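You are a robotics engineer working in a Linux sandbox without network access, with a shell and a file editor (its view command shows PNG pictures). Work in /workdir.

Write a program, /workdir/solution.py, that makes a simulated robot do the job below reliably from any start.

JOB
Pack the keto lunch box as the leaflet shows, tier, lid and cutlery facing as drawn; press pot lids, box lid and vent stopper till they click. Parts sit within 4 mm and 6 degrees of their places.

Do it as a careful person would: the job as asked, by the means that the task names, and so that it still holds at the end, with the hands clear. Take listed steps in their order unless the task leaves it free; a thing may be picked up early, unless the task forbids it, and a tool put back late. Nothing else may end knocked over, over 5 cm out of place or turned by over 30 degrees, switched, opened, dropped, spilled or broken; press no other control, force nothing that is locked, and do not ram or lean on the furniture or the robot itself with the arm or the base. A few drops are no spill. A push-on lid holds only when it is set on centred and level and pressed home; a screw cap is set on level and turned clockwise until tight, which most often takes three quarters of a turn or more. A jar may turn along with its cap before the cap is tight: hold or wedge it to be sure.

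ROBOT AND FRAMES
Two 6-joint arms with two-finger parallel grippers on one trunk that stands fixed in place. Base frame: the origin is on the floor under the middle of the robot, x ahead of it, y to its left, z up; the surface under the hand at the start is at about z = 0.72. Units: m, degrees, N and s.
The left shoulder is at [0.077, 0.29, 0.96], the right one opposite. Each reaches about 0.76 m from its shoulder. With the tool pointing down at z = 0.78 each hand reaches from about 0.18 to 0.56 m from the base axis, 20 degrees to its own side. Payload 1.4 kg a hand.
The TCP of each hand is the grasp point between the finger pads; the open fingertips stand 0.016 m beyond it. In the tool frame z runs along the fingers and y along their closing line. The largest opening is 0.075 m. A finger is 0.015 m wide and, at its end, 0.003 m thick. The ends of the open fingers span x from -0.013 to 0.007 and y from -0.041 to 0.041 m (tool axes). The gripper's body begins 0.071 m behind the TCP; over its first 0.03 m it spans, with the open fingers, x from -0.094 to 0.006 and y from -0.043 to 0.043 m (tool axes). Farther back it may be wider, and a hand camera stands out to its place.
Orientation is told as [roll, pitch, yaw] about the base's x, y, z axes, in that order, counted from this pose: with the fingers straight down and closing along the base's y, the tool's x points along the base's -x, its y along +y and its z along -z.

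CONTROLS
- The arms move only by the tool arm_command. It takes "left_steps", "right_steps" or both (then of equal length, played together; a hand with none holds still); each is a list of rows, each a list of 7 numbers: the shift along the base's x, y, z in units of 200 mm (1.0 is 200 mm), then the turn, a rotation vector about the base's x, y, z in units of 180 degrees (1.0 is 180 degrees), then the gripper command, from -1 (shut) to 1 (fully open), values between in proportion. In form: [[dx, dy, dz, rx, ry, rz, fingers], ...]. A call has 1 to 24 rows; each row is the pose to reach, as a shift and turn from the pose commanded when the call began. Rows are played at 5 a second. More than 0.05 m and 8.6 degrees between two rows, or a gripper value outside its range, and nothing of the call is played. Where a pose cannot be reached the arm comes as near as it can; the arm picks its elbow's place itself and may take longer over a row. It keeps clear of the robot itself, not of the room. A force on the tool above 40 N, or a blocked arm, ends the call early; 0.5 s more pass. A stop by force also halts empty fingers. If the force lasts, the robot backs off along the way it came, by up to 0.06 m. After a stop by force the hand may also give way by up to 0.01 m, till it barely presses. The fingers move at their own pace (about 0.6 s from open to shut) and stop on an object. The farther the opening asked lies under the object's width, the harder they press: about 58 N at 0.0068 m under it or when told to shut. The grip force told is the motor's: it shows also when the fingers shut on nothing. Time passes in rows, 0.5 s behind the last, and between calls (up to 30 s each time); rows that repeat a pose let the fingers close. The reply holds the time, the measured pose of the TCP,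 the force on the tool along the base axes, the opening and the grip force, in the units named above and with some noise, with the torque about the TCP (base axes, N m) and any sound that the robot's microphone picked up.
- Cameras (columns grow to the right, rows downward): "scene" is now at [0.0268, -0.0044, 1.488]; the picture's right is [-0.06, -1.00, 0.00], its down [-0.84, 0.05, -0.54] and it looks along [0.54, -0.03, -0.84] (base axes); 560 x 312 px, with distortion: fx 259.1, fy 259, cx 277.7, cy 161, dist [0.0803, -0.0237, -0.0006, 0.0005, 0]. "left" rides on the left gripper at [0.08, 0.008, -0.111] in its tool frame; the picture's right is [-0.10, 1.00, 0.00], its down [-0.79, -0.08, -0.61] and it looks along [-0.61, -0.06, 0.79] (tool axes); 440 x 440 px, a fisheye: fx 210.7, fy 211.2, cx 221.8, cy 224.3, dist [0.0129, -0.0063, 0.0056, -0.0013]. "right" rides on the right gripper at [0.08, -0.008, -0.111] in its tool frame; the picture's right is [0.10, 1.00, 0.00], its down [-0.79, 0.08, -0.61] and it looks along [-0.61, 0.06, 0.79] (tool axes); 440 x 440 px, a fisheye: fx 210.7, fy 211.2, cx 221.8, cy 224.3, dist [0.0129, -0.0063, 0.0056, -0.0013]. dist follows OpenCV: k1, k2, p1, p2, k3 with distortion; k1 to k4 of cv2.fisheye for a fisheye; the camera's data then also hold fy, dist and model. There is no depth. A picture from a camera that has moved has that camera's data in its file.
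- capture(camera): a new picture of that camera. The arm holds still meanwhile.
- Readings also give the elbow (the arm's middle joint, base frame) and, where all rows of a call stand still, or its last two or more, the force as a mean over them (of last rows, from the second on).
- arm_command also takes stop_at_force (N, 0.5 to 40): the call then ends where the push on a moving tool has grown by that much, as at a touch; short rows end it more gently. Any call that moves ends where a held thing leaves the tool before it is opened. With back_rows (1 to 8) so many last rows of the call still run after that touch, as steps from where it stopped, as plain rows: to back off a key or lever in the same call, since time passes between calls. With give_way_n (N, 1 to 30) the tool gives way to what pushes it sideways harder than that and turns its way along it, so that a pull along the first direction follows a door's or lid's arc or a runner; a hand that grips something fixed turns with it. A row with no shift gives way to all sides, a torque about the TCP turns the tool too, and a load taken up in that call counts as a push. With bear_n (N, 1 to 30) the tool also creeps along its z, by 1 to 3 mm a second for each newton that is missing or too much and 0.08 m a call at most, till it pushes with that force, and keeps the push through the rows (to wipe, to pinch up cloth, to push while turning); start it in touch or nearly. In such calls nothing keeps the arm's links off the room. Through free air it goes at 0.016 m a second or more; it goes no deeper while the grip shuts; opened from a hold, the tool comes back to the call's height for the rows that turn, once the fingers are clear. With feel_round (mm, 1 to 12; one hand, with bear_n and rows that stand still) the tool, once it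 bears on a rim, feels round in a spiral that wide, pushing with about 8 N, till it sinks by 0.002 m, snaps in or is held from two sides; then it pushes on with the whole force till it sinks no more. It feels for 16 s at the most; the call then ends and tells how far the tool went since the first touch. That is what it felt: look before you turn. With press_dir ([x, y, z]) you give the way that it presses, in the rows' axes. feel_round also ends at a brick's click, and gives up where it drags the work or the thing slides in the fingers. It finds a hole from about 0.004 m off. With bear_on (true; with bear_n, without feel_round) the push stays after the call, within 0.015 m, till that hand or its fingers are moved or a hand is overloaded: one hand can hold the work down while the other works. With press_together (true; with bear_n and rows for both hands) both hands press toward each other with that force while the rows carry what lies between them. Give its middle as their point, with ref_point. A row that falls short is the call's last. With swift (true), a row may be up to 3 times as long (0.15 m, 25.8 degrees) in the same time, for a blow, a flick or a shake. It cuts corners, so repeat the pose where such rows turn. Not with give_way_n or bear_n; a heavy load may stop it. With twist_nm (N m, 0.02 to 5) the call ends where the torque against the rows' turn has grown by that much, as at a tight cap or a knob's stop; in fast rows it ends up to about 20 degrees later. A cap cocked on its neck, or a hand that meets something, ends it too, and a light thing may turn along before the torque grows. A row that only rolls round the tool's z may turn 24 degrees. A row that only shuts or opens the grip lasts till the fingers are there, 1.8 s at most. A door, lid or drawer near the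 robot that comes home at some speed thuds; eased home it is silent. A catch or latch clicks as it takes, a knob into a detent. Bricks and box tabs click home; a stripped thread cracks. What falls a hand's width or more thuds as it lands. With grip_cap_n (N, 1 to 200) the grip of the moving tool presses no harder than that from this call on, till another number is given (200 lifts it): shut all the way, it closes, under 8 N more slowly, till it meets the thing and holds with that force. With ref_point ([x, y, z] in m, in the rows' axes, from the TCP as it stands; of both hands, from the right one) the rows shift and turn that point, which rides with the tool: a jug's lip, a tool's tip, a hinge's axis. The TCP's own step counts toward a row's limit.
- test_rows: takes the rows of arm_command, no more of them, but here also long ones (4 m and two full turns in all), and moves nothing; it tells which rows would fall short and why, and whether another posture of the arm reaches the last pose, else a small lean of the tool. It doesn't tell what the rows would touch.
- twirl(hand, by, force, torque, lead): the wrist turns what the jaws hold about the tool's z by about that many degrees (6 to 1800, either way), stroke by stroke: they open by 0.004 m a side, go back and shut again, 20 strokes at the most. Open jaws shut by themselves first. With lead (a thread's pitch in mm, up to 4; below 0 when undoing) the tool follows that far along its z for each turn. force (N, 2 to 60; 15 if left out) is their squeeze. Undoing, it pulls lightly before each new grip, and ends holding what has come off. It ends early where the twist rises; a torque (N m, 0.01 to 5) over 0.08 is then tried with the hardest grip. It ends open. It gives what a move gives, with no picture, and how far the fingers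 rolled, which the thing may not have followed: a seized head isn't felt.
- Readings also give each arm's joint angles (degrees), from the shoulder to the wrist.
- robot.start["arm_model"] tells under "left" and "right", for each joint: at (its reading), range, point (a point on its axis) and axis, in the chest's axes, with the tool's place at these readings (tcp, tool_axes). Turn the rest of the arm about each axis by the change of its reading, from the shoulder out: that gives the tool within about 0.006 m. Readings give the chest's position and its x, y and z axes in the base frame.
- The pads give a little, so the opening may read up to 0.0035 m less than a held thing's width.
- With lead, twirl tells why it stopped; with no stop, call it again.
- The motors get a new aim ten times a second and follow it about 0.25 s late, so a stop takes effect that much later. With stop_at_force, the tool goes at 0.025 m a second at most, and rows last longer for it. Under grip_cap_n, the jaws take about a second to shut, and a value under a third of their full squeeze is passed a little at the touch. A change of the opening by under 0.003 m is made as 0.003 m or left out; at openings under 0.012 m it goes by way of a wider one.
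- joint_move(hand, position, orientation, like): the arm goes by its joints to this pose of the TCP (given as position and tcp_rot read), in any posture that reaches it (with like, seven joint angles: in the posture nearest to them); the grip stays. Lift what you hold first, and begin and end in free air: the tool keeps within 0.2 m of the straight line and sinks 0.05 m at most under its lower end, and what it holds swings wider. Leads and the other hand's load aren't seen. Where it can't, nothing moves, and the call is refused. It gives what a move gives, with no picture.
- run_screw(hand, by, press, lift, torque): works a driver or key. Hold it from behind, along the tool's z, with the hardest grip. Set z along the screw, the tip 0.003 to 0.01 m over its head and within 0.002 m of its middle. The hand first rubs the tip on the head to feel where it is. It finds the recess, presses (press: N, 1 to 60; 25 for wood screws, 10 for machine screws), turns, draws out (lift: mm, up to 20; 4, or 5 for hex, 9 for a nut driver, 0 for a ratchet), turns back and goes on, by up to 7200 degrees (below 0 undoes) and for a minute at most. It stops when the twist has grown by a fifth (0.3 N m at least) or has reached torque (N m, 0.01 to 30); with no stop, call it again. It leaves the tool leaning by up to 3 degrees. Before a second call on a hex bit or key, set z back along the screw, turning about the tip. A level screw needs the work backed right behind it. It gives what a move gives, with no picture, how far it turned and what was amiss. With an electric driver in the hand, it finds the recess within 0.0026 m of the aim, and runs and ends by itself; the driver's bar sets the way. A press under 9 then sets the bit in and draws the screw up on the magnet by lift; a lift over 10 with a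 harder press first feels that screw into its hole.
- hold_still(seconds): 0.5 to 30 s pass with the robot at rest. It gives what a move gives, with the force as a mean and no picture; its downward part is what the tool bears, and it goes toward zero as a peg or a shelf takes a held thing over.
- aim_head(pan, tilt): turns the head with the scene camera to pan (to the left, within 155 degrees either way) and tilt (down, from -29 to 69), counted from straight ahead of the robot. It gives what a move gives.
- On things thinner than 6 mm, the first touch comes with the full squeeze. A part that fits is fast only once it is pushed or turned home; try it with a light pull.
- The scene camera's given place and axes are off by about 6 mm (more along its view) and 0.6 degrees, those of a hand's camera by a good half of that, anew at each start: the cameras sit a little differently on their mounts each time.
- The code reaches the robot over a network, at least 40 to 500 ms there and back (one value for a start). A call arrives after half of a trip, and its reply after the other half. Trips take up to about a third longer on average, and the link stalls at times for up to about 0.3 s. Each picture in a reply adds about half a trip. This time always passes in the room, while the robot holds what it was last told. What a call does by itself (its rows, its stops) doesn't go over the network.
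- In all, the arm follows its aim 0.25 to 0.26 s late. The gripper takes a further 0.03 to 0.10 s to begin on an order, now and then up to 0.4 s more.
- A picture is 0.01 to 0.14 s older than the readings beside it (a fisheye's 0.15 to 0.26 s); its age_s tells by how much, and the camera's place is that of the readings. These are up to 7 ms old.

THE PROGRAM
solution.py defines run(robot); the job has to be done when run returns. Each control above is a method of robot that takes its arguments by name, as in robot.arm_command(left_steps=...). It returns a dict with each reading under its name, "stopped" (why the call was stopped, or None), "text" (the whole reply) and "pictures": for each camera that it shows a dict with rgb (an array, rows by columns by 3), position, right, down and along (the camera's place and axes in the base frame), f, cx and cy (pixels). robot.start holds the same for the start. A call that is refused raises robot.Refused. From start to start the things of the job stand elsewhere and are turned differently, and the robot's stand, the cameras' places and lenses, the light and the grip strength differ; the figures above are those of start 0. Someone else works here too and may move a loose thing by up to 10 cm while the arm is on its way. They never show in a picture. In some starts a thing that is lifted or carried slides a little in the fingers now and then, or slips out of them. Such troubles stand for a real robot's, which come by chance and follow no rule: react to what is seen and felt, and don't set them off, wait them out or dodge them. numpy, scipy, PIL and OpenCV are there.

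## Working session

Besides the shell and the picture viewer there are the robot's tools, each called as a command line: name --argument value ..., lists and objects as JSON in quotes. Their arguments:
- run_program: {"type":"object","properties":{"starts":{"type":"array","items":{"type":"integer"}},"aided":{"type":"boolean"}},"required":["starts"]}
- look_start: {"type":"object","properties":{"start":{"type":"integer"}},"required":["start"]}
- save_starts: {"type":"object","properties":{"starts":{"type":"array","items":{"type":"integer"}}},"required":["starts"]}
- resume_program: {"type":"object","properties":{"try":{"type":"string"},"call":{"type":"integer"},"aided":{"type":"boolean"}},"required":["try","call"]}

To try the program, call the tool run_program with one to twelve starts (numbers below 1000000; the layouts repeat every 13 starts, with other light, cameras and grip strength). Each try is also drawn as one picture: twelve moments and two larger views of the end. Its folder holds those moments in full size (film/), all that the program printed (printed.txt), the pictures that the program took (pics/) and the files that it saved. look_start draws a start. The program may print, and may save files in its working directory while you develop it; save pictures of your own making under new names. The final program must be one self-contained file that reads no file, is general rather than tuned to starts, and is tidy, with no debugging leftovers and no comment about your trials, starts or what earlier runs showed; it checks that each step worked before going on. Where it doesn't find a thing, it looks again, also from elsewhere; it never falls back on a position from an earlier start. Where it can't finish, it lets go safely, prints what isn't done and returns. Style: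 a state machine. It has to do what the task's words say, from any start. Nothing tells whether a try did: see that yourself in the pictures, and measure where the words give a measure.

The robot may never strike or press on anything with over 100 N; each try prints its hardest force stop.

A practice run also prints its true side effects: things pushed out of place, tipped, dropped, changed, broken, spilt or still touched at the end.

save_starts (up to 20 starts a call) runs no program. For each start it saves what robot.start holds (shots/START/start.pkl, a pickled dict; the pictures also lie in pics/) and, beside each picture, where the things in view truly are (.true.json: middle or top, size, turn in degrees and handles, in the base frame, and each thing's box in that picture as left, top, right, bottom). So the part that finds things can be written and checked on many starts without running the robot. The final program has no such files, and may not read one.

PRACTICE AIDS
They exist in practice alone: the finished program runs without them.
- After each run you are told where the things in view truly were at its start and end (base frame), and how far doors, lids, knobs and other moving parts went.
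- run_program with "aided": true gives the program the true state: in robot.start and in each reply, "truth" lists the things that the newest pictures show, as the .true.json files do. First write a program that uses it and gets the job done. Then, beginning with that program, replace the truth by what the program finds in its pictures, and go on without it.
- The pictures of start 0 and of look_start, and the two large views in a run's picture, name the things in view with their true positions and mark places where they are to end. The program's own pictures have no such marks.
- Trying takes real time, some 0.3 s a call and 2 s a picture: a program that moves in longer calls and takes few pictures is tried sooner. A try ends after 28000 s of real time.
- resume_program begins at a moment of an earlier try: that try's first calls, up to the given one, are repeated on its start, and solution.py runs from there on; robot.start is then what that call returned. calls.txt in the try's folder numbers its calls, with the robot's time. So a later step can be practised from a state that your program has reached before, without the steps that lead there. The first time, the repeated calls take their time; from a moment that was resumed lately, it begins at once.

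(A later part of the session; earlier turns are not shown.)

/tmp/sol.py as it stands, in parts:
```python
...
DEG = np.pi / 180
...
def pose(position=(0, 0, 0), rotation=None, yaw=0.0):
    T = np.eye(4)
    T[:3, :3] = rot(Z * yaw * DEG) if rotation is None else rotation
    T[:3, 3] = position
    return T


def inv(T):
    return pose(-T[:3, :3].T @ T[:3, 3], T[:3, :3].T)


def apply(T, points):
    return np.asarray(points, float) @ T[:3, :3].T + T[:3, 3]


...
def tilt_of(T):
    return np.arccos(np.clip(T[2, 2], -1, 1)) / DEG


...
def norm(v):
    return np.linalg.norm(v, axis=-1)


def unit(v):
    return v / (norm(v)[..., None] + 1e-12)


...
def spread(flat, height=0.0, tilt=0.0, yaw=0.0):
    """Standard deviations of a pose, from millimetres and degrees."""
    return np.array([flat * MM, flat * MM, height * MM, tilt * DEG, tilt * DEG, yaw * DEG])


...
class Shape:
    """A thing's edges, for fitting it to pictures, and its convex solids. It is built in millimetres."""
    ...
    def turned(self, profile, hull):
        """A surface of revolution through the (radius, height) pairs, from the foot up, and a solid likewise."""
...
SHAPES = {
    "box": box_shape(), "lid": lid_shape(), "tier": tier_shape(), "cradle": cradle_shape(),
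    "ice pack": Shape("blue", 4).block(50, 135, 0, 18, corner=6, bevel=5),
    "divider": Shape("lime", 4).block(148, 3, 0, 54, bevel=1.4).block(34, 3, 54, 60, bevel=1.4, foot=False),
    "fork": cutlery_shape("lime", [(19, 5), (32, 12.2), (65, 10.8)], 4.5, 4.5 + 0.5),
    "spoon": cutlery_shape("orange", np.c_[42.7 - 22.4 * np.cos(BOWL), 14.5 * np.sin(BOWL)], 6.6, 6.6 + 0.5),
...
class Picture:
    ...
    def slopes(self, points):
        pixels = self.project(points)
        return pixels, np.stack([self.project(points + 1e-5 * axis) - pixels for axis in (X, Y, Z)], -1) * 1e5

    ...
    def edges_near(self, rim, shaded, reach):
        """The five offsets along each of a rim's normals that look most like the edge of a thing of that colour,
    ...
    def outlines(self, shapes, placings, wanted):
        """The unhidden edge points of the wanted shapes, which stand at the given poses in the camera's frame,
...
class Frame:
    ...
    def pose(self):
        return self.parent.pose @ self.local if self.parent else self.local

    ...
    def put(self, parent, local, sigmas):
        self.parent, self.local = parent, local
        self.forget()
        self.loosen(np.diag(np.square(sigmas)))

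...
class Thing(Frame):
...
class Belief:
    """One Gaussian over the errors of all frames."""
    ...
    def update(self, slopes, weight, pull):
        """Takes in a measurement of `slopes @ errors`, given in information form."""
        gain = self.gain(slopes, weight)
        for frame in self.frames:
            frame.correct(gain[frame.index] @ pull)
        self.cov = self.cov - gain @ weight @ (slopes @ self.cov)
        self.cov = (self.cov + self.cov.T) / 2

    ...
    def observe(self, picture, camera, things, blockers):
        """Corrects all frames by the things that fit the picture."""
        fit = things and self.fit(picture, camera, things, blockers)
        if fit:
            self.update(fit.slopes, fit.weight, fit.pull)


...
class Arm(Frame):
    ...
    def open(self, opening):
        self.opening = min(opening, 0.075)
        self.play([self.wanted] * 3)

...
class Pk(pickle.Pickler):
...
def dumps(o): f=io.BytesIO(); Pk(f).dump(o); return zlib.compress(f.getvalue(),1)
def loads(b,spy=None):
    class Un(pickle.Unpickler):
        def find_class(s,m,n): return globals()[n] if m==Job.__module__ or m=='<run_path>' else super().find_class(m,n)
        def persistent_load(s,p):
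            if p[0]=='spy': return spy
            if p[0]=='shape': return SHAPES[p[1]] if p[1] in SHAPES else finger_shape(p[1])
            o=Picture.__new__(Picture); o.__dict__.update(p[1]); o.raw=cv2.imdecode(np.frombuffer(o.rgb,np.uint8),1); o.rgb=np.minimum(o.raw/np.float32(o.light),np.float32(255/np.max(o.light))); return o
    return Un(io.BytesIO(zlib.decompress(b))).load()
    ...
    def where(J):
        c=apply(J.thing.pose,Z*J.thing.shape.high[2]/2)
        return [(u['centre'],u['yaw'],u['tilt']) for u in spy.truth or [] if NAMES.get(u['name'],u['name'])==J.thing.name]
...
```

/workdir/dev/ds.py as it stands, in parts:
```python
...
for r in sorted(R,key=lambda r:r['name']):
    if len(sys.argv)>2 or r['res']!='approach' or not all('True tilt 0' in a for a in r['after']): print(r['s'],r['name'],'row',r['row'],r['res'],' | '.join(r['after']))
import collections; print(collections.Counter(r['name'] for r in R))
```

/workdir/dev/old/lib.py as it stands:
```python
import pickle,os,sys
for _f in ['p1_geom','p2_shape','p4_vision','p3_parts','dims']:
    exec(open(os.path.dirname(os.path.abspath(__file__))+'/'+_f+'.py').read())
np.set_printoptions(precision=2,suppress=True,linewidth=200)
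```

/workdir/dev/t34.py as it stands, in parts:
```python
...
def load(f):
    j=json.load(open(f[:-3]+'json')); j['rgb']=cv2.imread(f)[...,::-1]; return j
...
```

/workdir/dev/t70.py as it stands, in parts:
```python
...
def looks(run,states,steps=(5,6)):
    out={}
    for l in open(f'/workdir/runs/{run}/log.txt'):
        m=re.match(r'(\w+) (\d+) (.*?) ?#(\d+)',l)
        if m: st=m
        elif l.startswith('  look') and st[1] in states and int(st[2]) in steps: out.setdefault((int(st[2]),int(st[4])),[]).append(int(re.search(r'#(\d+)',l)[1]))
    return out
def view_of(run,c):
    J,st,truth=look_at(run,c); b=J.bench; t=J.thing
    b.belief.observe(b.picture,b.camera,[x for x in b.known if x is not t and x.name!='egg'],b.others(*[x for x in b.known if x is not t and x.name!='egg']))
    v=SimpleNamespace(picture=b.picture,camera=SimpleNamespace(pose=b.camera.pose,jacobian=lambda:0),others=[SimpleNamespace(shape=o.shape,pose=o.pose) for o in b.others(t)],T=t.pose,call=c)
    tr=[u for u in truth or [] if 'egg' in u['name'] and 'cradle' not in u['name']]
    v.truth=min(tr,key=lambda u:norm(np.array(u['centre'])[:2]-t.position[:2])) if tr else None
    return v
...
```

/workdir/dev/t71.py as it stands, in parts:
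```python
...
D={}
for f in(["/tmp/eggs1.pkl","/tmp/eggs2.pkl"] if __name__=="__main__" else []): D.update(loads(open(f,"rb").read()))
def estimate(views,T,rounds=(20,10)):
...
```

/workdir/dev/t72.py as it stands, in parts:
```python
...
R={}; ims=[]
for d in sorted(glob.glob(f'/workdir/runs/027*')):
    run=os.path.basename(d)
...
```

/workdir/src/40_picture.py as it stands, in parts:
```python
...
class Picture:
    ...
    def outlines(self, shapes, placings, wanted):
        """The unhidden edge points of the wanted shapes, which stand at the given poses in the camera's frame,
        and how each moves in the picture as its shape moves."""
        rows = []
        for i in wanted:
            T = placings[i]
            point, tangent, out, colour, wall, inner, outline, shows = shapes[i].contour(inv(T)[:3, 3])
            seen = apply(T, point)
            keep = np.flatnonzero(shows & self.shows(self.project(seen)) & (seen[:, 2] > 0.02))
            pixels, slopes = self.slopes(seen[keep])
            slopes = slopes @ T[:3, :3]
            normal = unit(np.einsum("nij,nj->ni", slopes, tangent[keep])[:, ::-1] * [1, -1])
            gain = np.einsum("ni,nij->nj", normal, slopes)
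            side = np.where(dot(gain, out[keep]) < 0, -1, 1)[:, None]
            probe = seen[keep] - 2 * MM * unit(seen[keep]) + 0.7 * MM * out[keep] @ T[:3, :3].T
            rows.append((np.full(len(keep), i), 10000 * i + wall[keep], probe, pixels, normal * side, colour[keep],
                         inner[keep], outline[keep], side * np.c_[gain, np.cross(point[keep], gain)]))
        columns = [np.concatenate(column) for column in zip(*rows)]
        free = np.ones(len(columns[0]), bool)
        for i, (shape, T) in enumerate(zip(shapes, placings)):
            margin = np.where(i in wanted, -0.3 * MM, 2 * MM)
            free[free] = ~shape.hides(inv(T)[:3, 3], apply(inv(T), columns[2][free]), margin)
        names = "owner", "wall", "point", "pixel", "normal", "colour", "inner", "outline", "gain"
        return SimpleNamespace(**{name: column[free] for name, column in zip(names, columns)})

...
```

View /workdir/v/a.png

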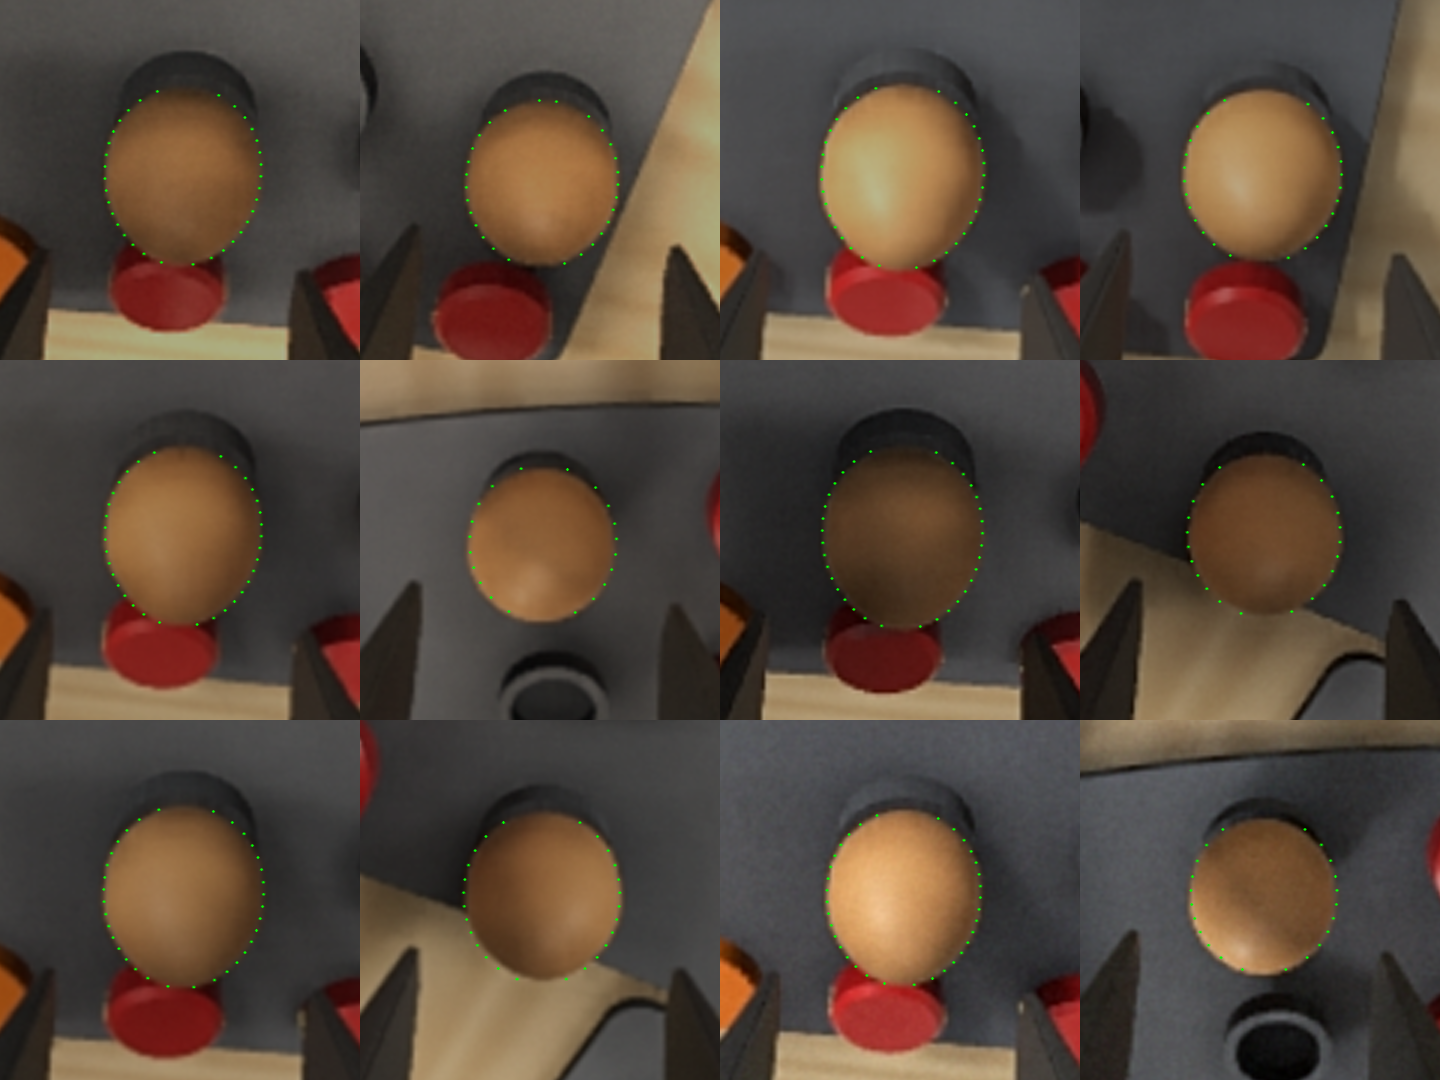

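```bash
cd /workdir/dev && python3 -c "
import json,glob
for t in json.load(open(glob.glob('/workdir/shots/0/pics/*scene.true.json')[0]))['things']:
    if 'egg' in t['name']: print(t)
" && cat > t73.py <<'E'
from t70 import *
from scipy.optimize import least_squares
V=[]
for d in sorted(glob.glob(f'/workdir/runs/027*')):
    run=os.path.basename(d)
    for k,cs in looks(run,('pick','approach')).items():
        v=view_of(run,cs[0]); v.camera=v.camera.pose; V.append(v)
# measured edge pixels
P=[]
for v in V:
    p=v.picture; T=inv(v.camera)@pose(v.T[:3,3]); sh=Shape('egg',1,0); t=np.linspace(.02,np.pi-.02,200)
    prof=np.c_[21.5*np.sin(t),24.4-np.cos(t)*np.where(t<np.pi/2,23.6,31.2)]; sh.turned(prof,prof[::20])
    rim=p.outlines([sh]+[o.shape for o in v.others],[T]+[inv(v.camera)@o.pose for o in v.others],[0])
    pl,sc=p.edges_near(rim,np.zeros(len(rim.owner),bool),4); ok=(sc[:,0]>.25)&(abs(pl[:,0])<2)
    px=(rim.pixel+pl[:,:1]*rim.normal)[ok]
    # rays
    ray=rim.point[ok].copy()
    for _ in range(3):
        q,J=p.slopes(ray); ray+=np.einsum('nij,nj->ni',np.linalg.pinv(J),px-q)
    B=inv(T); P.append((B[:3,3]*1e3,unit(ray@B[:3,:3].T)))
pickle.dump(P,open('/tmp/eggrays.pkl','wb')); print(len(P),[len(p[1]) for p in P])
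E
timeout 500 python3 t73.py && cat > t74.py <<'E'
import pickle,numpy as np
from scipy.optimize import least_squares
np.set_printoptions(precision=2,suppress=True,linewidth=200)
P=pickle.load(open('/tmp/eggrays.pkl','rb')); t=np.linspace(0.01,np.pi-.01,120)
def two(p): return np.c_[p[0]*np.sin(t),p[1]-np.cos(t)*np.where(t<np.pi/2,p[2],p[3])]
def one(p): return np.c_[p[0]*np.sin(t)*(1+p[3]*np.cos(t)),p[1]-np.cos(t)*p[2]]
def gap(prof,eye,rays):
    # signed distance of each ray's tangent plane: min over profile of distance from ray to axis at that height less r
    s=(prof[:,1][None]-eye[2])/rays[:,2:]; xy=eye[:2]+s[...,None]*rays[:,None,:2]; d=np.linalg.norm(xy,axis=-1)
    i=(d-prof[:,0]).argmin(1); k=np.arange(len(rays)); dd=d-prof[:,0]; i=i.clip(1,len(t)-2)
    a,b,c=dd[k,i-1],dd[k,i],dd[k,i+1]; m=b-(c-a)**2/8/np.maximum(a-2*b+c,1e-6)*(abs(c-a)<2*(a-2*b+c))
    tang=prof[i+1]-prof[i-1]; return m*abs(tang[:,1])/np.linalg.norm(tang,axis=1)
def res(p,f,out=False):
    prof=f(p); R=[];S=[]
    for eye,rays in P:
        r=gap(prof,eye,rays); J=np.stack([(gap(prof,eye-.05*e,rays)-r)/.05 for e in np.eye(3)],1)
        A=np.vstack([J/.15,np.eye(3)/1.0]); b=np.r_[r/.15,0,0,0]; x=np.linalg.lstsq(A,-b,rcond=None)[0]; R.append(b+A@x); S.append(x)
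    return (np.concatenate(R),np.mean(S,0)) if out else np.concatenate(R)
for f,p in((two,[21.5,24.4,23.6,31.2]),(one,[21.3,28.2,27.4,.12])):
    print(f.__name__,'before',np.sqrt((res(np.array(p),f)**2).mean())*.15)
    s=least_squares(res,p,args=(f,),diff_step=2e-3,loss='soft_l1'); r,m=res(s.x,f,True); print(s.x,np.sqrt((r**2).mean())*.15,m, f(s.x)[:,1].min(),f(s.x)[:,1].max(),f(s.x)[:,0].max())
E
timeout 500 python3 t74.py
```

```text
{'name': 'hard boiled egg', 'centre': [0.56, -0.242, 0.758], 'size': [0.043, 0.043, 0.056], 'yaw': -90.0, 'tilt': 0, 'foot_top_z': [0.73, 0.786], 'box': [329, 137, 342, 150]}
{'name': 'hard boiled egg', 'centre': [0.56, -0.318, 0.758], 'size': [0.043, 0.043, 0.056], 'yaw': -90.0, 'tilt': 0, 'foot_top_z': [0.73, 0.786], 'box': [351, 136, 364, 149]}
{'name': 'egg cradle', 'centre': [0.474, -0.28, 0.752], 'size': [0.066, 0.136, 0.048], 'yaw': 0.0, 'tilt': 0, 'foot_top_z': [0.728, 0.776], 'box': [328, 155, 373, 177]}
48 [190, 210, 160, 176, 188, 217, 162, 174, 192, 222, 106, 126, 174, 200, 127, 144, 186, 208, 150, 162, 185, 213, 118, 142, 184, 215, 156, 180, 182, 208, 113, 128, 189, 204, 124, 150, 188, 209, 120, 142, 193, 221, 162, 180, 186, 210, 88, 108]
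two before 0.2545545127610881
[21.77 24.46 23.3  30.07] 0.21166827099585545 [ 0.86 -0.15 -1.76] 1.1584964331292085 54.53049421891632 21.766805089567228
one before 0.23081600509366684
[21.45 28.46 26.69  0.12] 0.2042208126113807 [ 0.19 -0.09 -0.28] 1.7771161768705426 55.14920202728854 21.606692924758573
```

```bash
cd /workdir/dev && cat > t75.py <<'E'
from t70 import *
from t71 import estimate
D={}
for f in('/tmp/eggs1.pkl','/tmp/eggs2.pkl'): D.update(loads(open(f,'rb').read()))
if not os.path.exists('/tmp/eggs3.pkl'):
    W=[]
    for d in sorted(glob.glob(f'/workdir/runs/027*')):
        run=os.path.basename(d)
        for k,cs in looks(run,('pick','approach')).items():
            v=view_of(run,cs[0]); v.camera=v.camera.pose; W.append(v)
    open('/tmp/eggs3.pkl','wb').write(dumps(W))
W=loads(open('/tmp/eggs3.pkl','rb').read())
for R,H,k,stp in((21.4,26.7,.12,3),(21.4,27.2,.12,3),(21.4,28,.12,3),(21.4,26.7,.12,1.5),(21.4,27.2,.12,1.5)):
    t=np.linspace(0.25,np.pi,30 if stp==3 else 60); prof=np.c_[R*np.sin(t)*(1+k*np.cos(t)),28.2-H*np.cos(t)]
    SHAPES['egg']=Shape('egg',stp,0).turned(prof,[*prof[::5],prof[-1]]); E=[]
    for v in W:
        T0=pose(v.T[:3,3]); T,s,M=estimate([v],T0); e=unit(v.camera[:3,3]-apply(T0,[0,0,.024])); a=unit(e*[1,1,0]); b=np.cross(Z,a)
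        E.append((np.degrees(np.arccos(e[2])),T[:3,2]@a/DEG,T[:3,2]@b/DEG,norm(v.camera[:3,3]-T0[:3,3])))
    E=np.array(E); print(R,H,k,stp)
    for nm,m in(('far',E[:,3]>.185),('near steep',(E[:,3]<=.185)&(E[:,0]<36)),('near low',(E[:,3]<=.185)&(E[:,0]>=36))): print('   ',nm,m.sum(),E[m].mean(0)[:3],E[m].std(0)[:3])
    out=[];box=[]
    for (run,kk),V in sorted(D.items()):
        if V[0].truth is None: continue
        if run>'028':
            T0=pose([*(np.array(V[0].truth['centre'][:2])),V[0].truth['centre'][2]-.0275])
            B=Belief(); th=Thing(B,'egg',SHAPES['egg']); th.put(None,T0,spread(8,2,0,0)); B.observe(V[0].picture,SimpleNamespace(pose=V[0].camera,jacobian=lambda:0),[th],V[0].others)
            out.append('%d/%.0f'%(V[-1].truth['tilt'],tilt_of(estimate(V,pose(th.position),(20,15,10))[0])))
        elif V[-1].truth['tilt']<2: box.append(tilt_of(estimate(V,pose(V[-1].T[:3,3]))[0]))
    print('   ',*out,'| in box',np.percentile(box,[50,90,100]))
E
timeout 570 python3 t75.py
```

```text
21.4 26.7 0.12 3
    far 48 [31.95  0.2  -0.54] [7.84 1.43 0.9 ]
    near steep 0 [nan nan nan] [nan nan nan]
    near low 0 [nan nan nan] [nan nan nan]
    21/17 10/10 41/57 31/45 35/39 32/46 17/18 31/46 12/13 3/5 37/50 20/12 11/11 | in box [ 3.09 10.93 14.14]
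21.4 27.2 0.12 3
    far 48 [31.95  1.6  -0.54] [7.84 1.52 0.89]
    near steep 0 [nan nan nan] [nan nan nan]
    near low 0 [nan nan nan] [nan nan nan]
    21/13 10/11 41/56 31/36 35/37 32/37 17/16 31/37 12/11 3/5 37/44 20/5 11/11 | in box [ 3.5   9.95 15.4 ]
21.4 28 0.12 3
    far 48 [31.95  3.86 -0.57] [7.84 1.9  0.78]
    near steep 0 [nan nan nan] [nan nan nan]
    near low 0 [nan nan nan] [nan nan nan]
    21/11 10/13 41/41 31/26 35/33 32/29 17/11 31/28 12/6 3/7 37/31 20/8 11/11 | in box [ 4.43 11.51 21.98]
21.4 26.7 0.12 1.5
    far 48 [31.95  0.4  -0.55] [7.84 1.49 0.9 ]
    near steep 0 [nan nan nan] [nan nan nan]
    near low 0 [nan nan nan] [nan nan nan]
    21/17 10/11 41/52 31/43 35/39 32/44 17/19 31/45 12/13 3/6 37/53 20/13 11/12 | in box [ 3.48 11.78 22.13]
21.4 27.2 0.12 1.5
    far 48 [31.95  2.12 -0.51] [7.84 1.48 0.87]
    near steep 0 [nan nan nan] [nan nan nan]
    near low 0 [nan nan nan] [nan nan nan]
    21/14 10/11 41/53 31/35 35/37 32/37 17/16 31/38 12/11 3/6 37/44 20/11 11/12 | in box [ 3.67 13.16 17.68]/workdir/dev/t75.py:20: RuntimeWarning: Mean of empty slice.
  for nm,m in(('far',E[:,3]>.185),('near steep',(E[:,3]<=.185)&(E[:,0]<36)),('near low',(E[:,3]<=.185)&(E[:,0]>=36))): print('   ',nm,m.sum(),E[m].mean(0)[:3],E[m].std(0)[:3])
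numpy/_core/_methods.py:136: RuntimeWarning: invalid value encountered in divide
  ret = um.true_divide(
numpy/_core/_methods.py:222: RuntimeWarning: Degrees of freedom <= 0 for slice
  ret = _var(a, axis=axis, dtype=dtype, out=out, ddof=ddof,
numpy/_core/_methods.py:180: RuntimeWarning: invalid value encountered in divide
  arrmean = um.true_divide(arrmean, div, out=arrmean,
numpy/_core/_methods.py:211: RuntimeWarning: invalid value encountered in divide
  ret = um.true_divide(
```

```bash
cd /workdir && cat dev/build.sh && dev/build.sh && wc -l solution.py src/*.py && python3 -c "import ast;ast.parse(open('solution.py').read());print('ok')" && diff -r src /tmp/src_027
```

```text
#!/bin/bash
# build.sh [extra dev files]
cd /workdir
for f in ${SRC:-src}/[0-9]*.py; do cat $f; echo; echo; done > /tmp/sol.py
for f in "$@"; do cat dev/$f; echo; done >> /tmp/sol.py
python3 - <<'P'
s=open('/tmp/sol.py').read().rstrip()+'\n'
if 'OPT=' in s: s=s.replace('surprise=surprise)','surprise=surprise,rim=rim,share=share)')
compile(s,'s','exec'); open('/workdir/solution.py','w').write(s)
P
  1796 solution.py
    97 src/10_geom.py
   195 src/20_shape.py
    77 src/30_parts.py
   149 src/40_picture.py
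   214 src/50_belief.py
   277 src/60_arm.py
    61 src/65_steps.py
   227 src/70_eyes.py
   483 src/80_job.py
  3576 total
ok
diff -r src/80_job.py /tmp/src_027/80_job.py
414c414
<             fits = step.base is None or error(step) < min(1, 0.5 + 0.2 * step.placings)
---
>             fits = step.base is None or error(step) < min(1, 0.65 + 0.15 * step.placings)
```

```bash
cd /workdir && cat src/80_job.py
```

```text
# ---------------------------------------------------------------- the job

class Job:
    """The state machine. Each state is a method that returns the next state."""
    STATION = np.array([0.335, -0.38])  # where the right arm packs the box with ease
    RELAY = np.array([0.31, 0.04])  # where both arms reach
    PARKS = dict(left=pose([0.25, 0.47, 0.98], tool(0)), right=pose([0.25, -0.5, 0.98], tool(0)))
    VIEWS = [("left", pose([0.5, 0.38, 0.93], tool(10, 12))), ("left", pose([0.48, 0.15, 0.92], tool(-35, 12))),
             ("right", pose([0.51, -0.47, 0.92], tool(-20, 15))), ("right", pose([0.5, -0.28, 0.9], tool(25, 12))),
             ("right", pose([0.47, -0.08, 0.92], tool(20, 15)))]

    def __init__(self, robot):
        self.steps = leaflet()
        self.bench = Bench(robot, [step.name for step in self.steps])
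        self.arm = self.bench.arms["right"]
        self.attempts = self.stops = self.stops_with_load = 0
        self.step = self.thing = self.base = self.place = self.grasp = self.spare = self.slant = self.origin = None
        self.relaying = False

    # ---- poses

    @property
    def goal(self):
        return self.base.pose @ self.place if self.base else self.place

    @property
    def root(self):
        """The box, on which the base rides."""
        return self.steps[0].thing

    @property
    def entry(self):
        return 0.02 if self.relaying else self.step.entry

    @property
    def clicks(self):
        """Whether the thing is to be pressed home where it is going."""
        return self.step.click and not self.relaying

    @property
    def snug(self):
        """Whether the thing is going into a seat or a holder, and not onto a bare top."""
        return self.base is not None or self.thing.name in UNSTEADY

    @property
    def taking(self):
        """The tool's pose for the grasp."""
        return self.thing.levelled(apply(self.grasp, PINCH)) @ self.grasp @ self.slant

    @property
    def upward(self):
        """The steepest way along the finger pads, in the pose for the grasp."""
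        across = self.taking[:3, 1]
        return unit(Z - across[2] * across)

    @property
    def near(self):
        """Whether the thing is about in its place already."""
        step = self.step
        return step.base is not None and self.thing.parent is self.steps[step.base].thing and error(step) < 3

    @property
    def held(self):
        return self.thing is not None and self.thing.held

    @property
    def proud(self):
        """How high the thing stands above where it is to be set down."""
        return (self.thing.pose - self.setting(self.goal))[2, 3]

    @property
    def caught(self):
        """Whether the thing rests on the rim of its seat."""
        limit = 5.2 * MM if self.step.click else max(3 * MM, 0.14 * self.entry)
        return self.snug and self.thing.lift(self.setting(self.goal)) > limit

    @property
    def gripping(self):
        """Whether the fingers rest on something as wide as the thing."""
        return self.arm.width > 1.2 * MM and abs(self.arm.width - GRIPS[self.thing.name].width) < 7 * MM

    @property
    def secure(self):
        """Whether the thing is in the hand and, unless it is only to be laid down, was seen there."""
        return self.gripping and (self.thing.seen or self.base is None)

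    def setting(self, goal, height=0.0):
        """The pose in which the thing is brought down on a goal, that high above it."""
        if self.relaying or not self.step.tip:
            return shifted(goal, height * Z)
        outward = np.sign(dot(goal[:3, 0], self.base.pose[:3, 0]))
        edge = outward * self.thing.shape.low[0] * X
        tipped = pose(edge + outward * MM * X, rot(-outward * self.step.tip * DEG * Y)) @ pose(-edge)
        return shifted(goal @ tipped, (height - 0.7 * MM) * Z)

    def carrying(self, T):
        """The tool's pose that brings the held thing to this pose."""
        return T @ inv(self.thing.local)

    def raised(self, T):
        """The pose straight above at which hand and load pass over everything."""
        points = np.vstack(hand_points(self.arm.opening))
        margin = 0.025
        if self.held:
            points = np.vstack([points, apply(self.thing.local, self.thing.shape.corners)])
            margin += 0.04 * (self.thing.name == "box")
        lowest = apply(T, points)[:, 2].min()
        return shifted(T, max(0, self.bench.top() + margin - lowest) * Z)

    def travel(self, T):
        self.arm.move(self.raised(self.arm.pose), self.raised(T), T)

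    def use(self, side):
        if self.arm.side != side:
            self.travel(self.PARKS[self.arm.side])
            self.arm = self.bench.arms[side]

    def watch(self, *suspects):
        self.bench.look(self.arm, *([self.root] if self.base else []), *suspects, self.thing)

    def inspect(self, point, turn):
        """Brings the hand's camera steeply over a point, from a side that is turned so far off the arm's own."""
        way = point - self.arm.pivots[0]
        heading = np.arctan2(way[1], way[0]) / DEG + turn
        lean = np.interp(norm(way[:2]), [0.35, 0.6], [0, 25])
        self.travel(self.raised(pose(point + rot(heading * DEG * Z) @ [0.015, 0, 0], tool(heading, lean))))

    # ---- choosing a grasp

    def merit(self, arm, T, hand, own, push):
        """How well the arm reaches a pose of the tool, and pushes there, with room round the hand; None where it
        doesn't."""
        fingers, body = hand
        points = apply(T, np.vstack(hand))
        room = min(self.bench.room(points, [self.thing]), self.thing.shape.gap(apply(inv(own) @ T, body)),
                   apply(T, body)[:, 2].min() - TABLE - 0.012, apply(T, fingers)[:, 2].min() - TABLE + 0.004)
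        joints = arm.posture(T) if room > -0.5 * MM else None
        if joints is None or arm.posture(shifted(T, 0.06 * Z)) is None:
            return None
        leeway = min(arm.leeway(joints), arm.leeway(joints + arm.strain(joints, -push * Z, own[:3, 3])))
        if leeway < 0.012:
            return None
        spare = min(np.minimum(joints - arm.limits[:, 0], arm.limits[:, 1] - joints).min() / DEG, leeway / 0.002 - 2)
        return (6 * np.tanh(room / (1.5 * MM)) + 8 * np.tanh(room / (6 * MM)) + 4 * np.tanh(spare / 7)
                - abs(joints[5]) - 2 * abs(joints[4] - np.pi / 2))

    def best_turn(self, arm, T, grasp, spare, setting=np.array, push=0):
        """The merit of the best among the turns that leave a thing at this pose looking the same, and that turn."""
        hand, options = hand_points(GRIPS[self.thing.name].width, spare), []
        for turn in range(0, 360, self.thing.shape.period or 10):
            own = setting(T @ pose(yaw=turn))
            merit = self.merit(arm, own @ grasp, hand, own, push)
            if merit is not None:
                options.append((merit, turn))
        return max(options, default=None)

    def choose_grasp(self, arm, spare, slant):
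        """Settles on the grasp that suits best both where the thing is, with the fingers open by that much to
        spare and slanted so far aside, and where it goes. What is to be pressed is held upright, as a leaning tool
        slides off."""
        hold, options = GRIPS[self.thing.name], []
        slant = pose(PINCH - 2 * MM * Z * bool(slant), rot(slant * DEG * X)) @ pose(-PINCH)
        leans, liked, push = (range(-8, 9, 4), -4, PUSHES[-1]) if self.clicks else (range(-8, 57, 4), 4, 0)
        for x, y, heading in hold.spots:
            for lean in leans:
                pinch = np.array([x * MM, y * MM, hold.height])
                grasp = pose(pinch, tool(heading, lean)) @ pose(-PINCH)
                pick = self.best_turn(arm, self.thing.levelled(pinch), grasp @ slant, spare)
                put = pick and self.best_turn(arm, self.goal, grasp, hold.release - hold.width, self.setting, push)
                if put:
                    cost = abs(lean - liked) / 6 + np.hypot(x, y) / 8
                    options.append((pick[0] + put[0] - cost, pose(yaw=pick[1]) @ grasp, put[1] - pick[1]))
        if options:
            _, self.grasp, turn = max(options, key=lambda option: option[0])
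            self.place, self.spare, self.slant = self.place @ pose(yaw=turn), spare, slant
        return bool(options)

    # ---- states

    def survey(self):
        """Finds the things with the head's camera, and gauges both arms on them."""
        bench = self.bench
        for side, arm in bench.arms.items():
            arm.move(self.PARKS[side])
        bench.capture()
        bench.find()
        for side, view in self.VIEWS:
            self.use(side)
            self.travel(view)
            bench.look(self.arm)
            bench.find()
        return self.next_step

    def next_step(self):
        self.step = step = next((step for step in self.steps if not step.done), None)
        if step is None:
            return self.finish
        if step.thing is None:
            taken = [other.thing for other in self.steps]
            free = [thing for thing in self.bench.things if thing.name == step.name and thing not in taken]
            step.thing = min(free, key=lambda thing: (not thing.known, norm(thing.position[:2] - self.STATION)))
        self.thing = step.thing
        step.tries += 1
        if step.tries > 12 or (step.placings >= 3 and self.near):
            return self.give_up
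        return self.plan if self.thing.known else self.seek

    def seek(self):
        """Looks for the step's thing round the place where it last was, and then all over the table."""
        bench, thing, views = self.bench, self.thing, []
        for turn in (0, -50, 50) if thing.position.any() else ():
            self.use("left" if thing.position[1] > 0.1 else "right")
            self.inspect(np.r_[thing.position[:2], TABLE + 0.09 + thing.shape.reach], turn)
            bench.look(self.arm)
            if thing.shape.small:
                bench.find(around(thing, 0.2), 5)
            if thing.known:
                return self.next_step
            views.append(bench.view(thing))
        bench.retrieve(thing, views)
        if thing.known:
            return self.next_step
        self.travel(self.PARKS[self.arm.side])
        bench.look(None)
        bench.find(height=5)
        for side, view in self.VIEWS[::-1]:
            if not thing.known:
                self.use(side)
                self.travel(view)
                bench.look(self.arm)
                bench.find(height=5)
        self.step.tries += 3 * (not thing.known)
        return self.next_step

    def plan(self):
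        """Picks the arm and the grasp. What can't be taken to its place in one grasp is first laid down near by;
        only for that may the fingers be slanted, as the thing sits loosely in them then."""
        step, bench = self.step, self.bench
        upright, slanted = [(0.017, 0), (0.007, 0)], [(0.007, step.tip), (0.007, -step.tip)] * bool(step.tip)
        ways = [("right", False, upright)]
        if step.name not in UNSTEADY:
            ways += [(side, True, upright * (not self.near) + slanted) for side in ("right", "left")]
        for side, self.relaying, hands in ways:
            for spare, slant in hands:
                if self.relaying or step.base is None:
                    self.base = None
                    self.place = bench.free_spot(self.thing, self.RELAY if self.relaying else self.STATION)
                else:
                    self.base, self.place = self.steps[step.base].thing, step.place
                if self.choose_grasp(bench.arms[side], spare, slant):
                    self.use(side)
                    return self.approach
        if self.near:
            return self.give_up
        self.thing.known = False
        return self.next_step

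    def as_planned(self, planned, within):
        """Whether the pose for the grasp is still about the planned one, and within reach."""
        moved = untwist(inv(planned) @ self.taking)
        return norm(moved[:3]) < within and norm(moved[3:]) < 8 * DEG and self.arm.posture(self.taking) is not None

    def approach(self):
        """Hovers over the thing and makes sure of its pose."""
        arm, thing, bench, planned = self.arm, self.thing, self.bench, self.taking
        arm.opening = 0.075
        self.travel(self.raised(planned))
        bench.look(arm, thing)
        thing.known = thing.seen and not bench.displaced(thing)
        if thing.known:
            bench.face(thing)
        bench.find(around(thing, 0.13), 3)
        return self.pick if thing.known and self.as_planned(planned, 0.012) else self.next_step

    def pick(self):
        arm, thing, bench, planned = self.arm, self.thing, self.bench, self.taking
        hold = GRIPS[thing.name]
        arm.opening = min(0.075, hold.width + self.spare)
        arm.ease(shifted(planned, (thing.shape.high[2] - hold.height + 0.012) * self.upward), 3 * MM, 2)
        bench.look(arm, thing)
        if thing.match < 0.28 or bench.displaced(thing) or not self.as_planned(planned, 8 * MM):
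            return self.next_step
        arm.ease(self.taking, 1.7 * MM, 5)
        if norm(arm.miss(self.taking)[:3]) > 9 * MM:
            return self.withdraw
        self.origin, arm.clicked = thing.levelled(apply(self.grasp, PINCH)), False
        self.attempts = self.stops_with_load = 0
        reseating = self.near and not self.relaying
        arm.shut(hold.force, hold.width)
        if not self.gripping:
            return self.withdraw
        thing.clamp(arm, self.grasp)
        bench.look(arm)
        arm.glide(shifted(arm.pose, 0.025 * Z), 10, 0.6)
        return self.retry if reseating else self.carry

    def carry(self):
        arm, thing, bench = self.arm, self.thing, self.bench
        arm.move(self.raised(arm.pose))
        bench.look(arm, thing)
        if not self.secure:
            return self.lost
        hover = self.raised(self.carrying(self.setting(self.goal)))
        if thing.shape.reach > 0.1 and self.base:
            hover = hover @ pose(np.copysign(0.06, thing.local[1, 3]) * Y)
        self.travel(hover)
        self.watch()
        if not self.secure:
            return self.lost
        arm.ease(self.raised(self.carrying(self.setting(self.goal, self.entry))), 3 * MM, 2)
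        return self.align

    def align(self):
        """Brings the thing just above its place."""
        arm = self.arm
        within = 1.1 * MM if self.snug else 5 * MM
        for _ in range(4):
            arm.ease(self.carrying(self.setting(self.goal, self.entry)), within)
            self.watch()
            if not self.secure:
                return self.lost
            if norm(arm.miss(self.carrying(self.setting(self.goal, self.entry)))[:2]) < 1.2 * within:
                break
        return self.lower

    def descend(self):
        """Lets the thing down in stages, as far as it goes."""
        arm, thing = self.arm, self.thing
        for height in np.arange(self.proud - 0.012, 0.008, -0.012):
            arm.glide(self.carrying(self.setting(self.goal, height)), 12, 0.8)
            if self.proud > height + 6 * MM:
                return
        fine = self.snug and thing.shape.reach < 0.1 and not self.clicks
        arm.land(self.carrying(self.setting(self.goal)), 0 if self.clicks else 1.5, thing.position,
                 1.2 * MM if fine else np.inf)

    def lower(self):
        """Brings the thing down into its seat, and starts anew where it catches on something."""
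        self.attempts += 1
        self.descend()
        self.watch()
        if self.caught:
            self.arm.rub(self.carrying(self.setting(self.goal, self.proud)), 2, self.thing.position, 5 * MM)
            self.descend()
            self.watch()
        if self.caught and not self.arm.clicked:
            if self.attempts < (2 if self.clicks else 4):
                return self.retry
            if not (self.clicks or self.step.placings):
                self.step.placings += 1
                return self.lost
        return self.press if self.clicks else self.release

    def retry(self):
        """Lifts the thing clear of its seat, and has the other hand see from the side how it sits in the fingers."""
        self.arm.glide(shifted(self.arm.pose, (self.entry - self.proud) * Z), 10, 0.6)
        if self.attempts == 1:
            other = self.bench.arms["left"]
            other.move(pose(self.root.position + [0.02, 0.26, 0.19], tool(-80, 35)))
            self.bench.look(other, self.root, self.thing)
            other.move(self.PARKS["left"])
        return self.align

    def press(self):
        """Presses the thing home, harder and harder till it clicks."""
        arm = self.arm
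        for force in PUSHES:
            if not arm.clicked:
                arm.press(self.carrying(self.goal), force, self.goal[:3, 3])
                self.watch()
        arm.relax()
        return self.release if arm.clicked or self.attempts >= 2 else self.retry

    def release(self):
        self.arm.relax()
        self.thing.unclamp(self.base)
        if self.base:
            self.root.loosen(self.root.variance(0.5, 0, 0, 0.3))
        self.withdraw()
        return self.check

    def withdraw(self):
        """Opens the fingers, as wide as there is room for, and draws them up."""
        arm = self.arm
        least = max(arm.width + 0.005, GRIPS[self.thing.name].release)
        roomy = [width for width in least + np.arange(0, 11, 2) * MM
                 if self.bench.room(apply(arm.pose, hand_points(width)[0]), [self.thing]) > 4 * MM]
        arm.open(max(roomy, default=least))
        arm.glide(shifted(arm.pose, 0.03 * Z), 12, 0.6)
        arm.move(self.raised(arm.pose))
        return self.next_step

    def check(self):
        """Looks from several sides whether the thing sits in its place, and the loose parts still in theirs."""
        thing, step, clicked = self.thing, self.step, self.clicks and self.arm.clicked
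        if clicked:
            thing.put(self.base, self.place, spread(0.7, 0.7, 0.5, 0.5))
        else:
            thing.settle(self.place[2, 3], thing.name in TIPPING)
        loose = [other for other in self.steps if other.done and other.name in SLIDING and other.placings < 3]
        self.watch()
        seen = thing.seen
        for turn in (-50, 50) if self.base else ():
            self.inspect(thing.position, turn)
            self.watch(*[other.thing for other in loose])
            seen |= thing.seen
            if thing.seen and max(map(error, [step] + loose)) < 0.5:
                break
        thing.props = []
        for other in loose:
            other.done = error(other) < 1
        if not self.relaying:
            step.placings += 1
            fits = step.base is None or error(step) < min(1, 0.5 + 0.2 * step.placings)
            step.done = clicked if step.click else seen and fits
        return self.next_step

    def lost(self):
        """Lays a thing back that doesn't get to its place in this grasp, or gives up one that has left the fingers."""
        if self.gripping:
            self.relaying, self.base, self.place, self.attempts = True, None, self.origin, 1
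            return self.carry
        self.thing.unclamp(None)
        self.thing.known = False
        return self.withdraw

    def recover(self):
        """Gets clear after a move that was stopped, and takes the step up again."""
        arm = self.arm
        self.stops += 1
        if self.stops > 12:
            return self.finish
        if not self.held:
            arm.open(max(arm.opening, arm.width + 0.008))
        arm.move(shifted(arm.pose, 0.03 * Z), pace=0.015)
        arm.move(self.raised(arm.pose))
        arm.glide(arm.pose)
        arm.stay()
        if self.held:
            self.stops_with_load += 1
            return self.carry if self.gripping and self.stops_with_load < 3 else self.lost
        return self.next_step if self.step else self.survey

    def give_up(self):
        """Goes on if the thing is at least about in its place, and ends the job if it isn't."""
        if not (self.thing.known and self.near):
            return self.finish
        print("may not be home:", self.step.name)
        self.step.done, self.step.placings = True, 3
        return self.next_step

    def finish(self):
        left = [step.name for step in self.steps if not step.done]
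        if left:
            print("not done:", ", ".join(left))
        return self.put_back if self.held else self.park

    def put_back(self):
        self.travel(self.carrying(shifted(self.origin, 0.015 * Z)))
        self.arm.glide(self.carrying(self.origin))
        return self.let_go

    def let_go(self):
        self.thing.unclamp(None)
        self.withdraw()
        return self.park

    def park(self):
        self.travel(self.PARKS[self.arm.side])

    def advance(self, state):
        """Runs a state and gives the next one."""
        try:
            return state()
        except (Stopped, self.bench.robot.Refused):
            return {self.put_back: self.let_go, self.let_go: self.park, self.park: None}.get(state, self.recover)


def run(robot):
    job = Job(robot)
    state = job.survey
    while state:
        state = job.advance(state)
```

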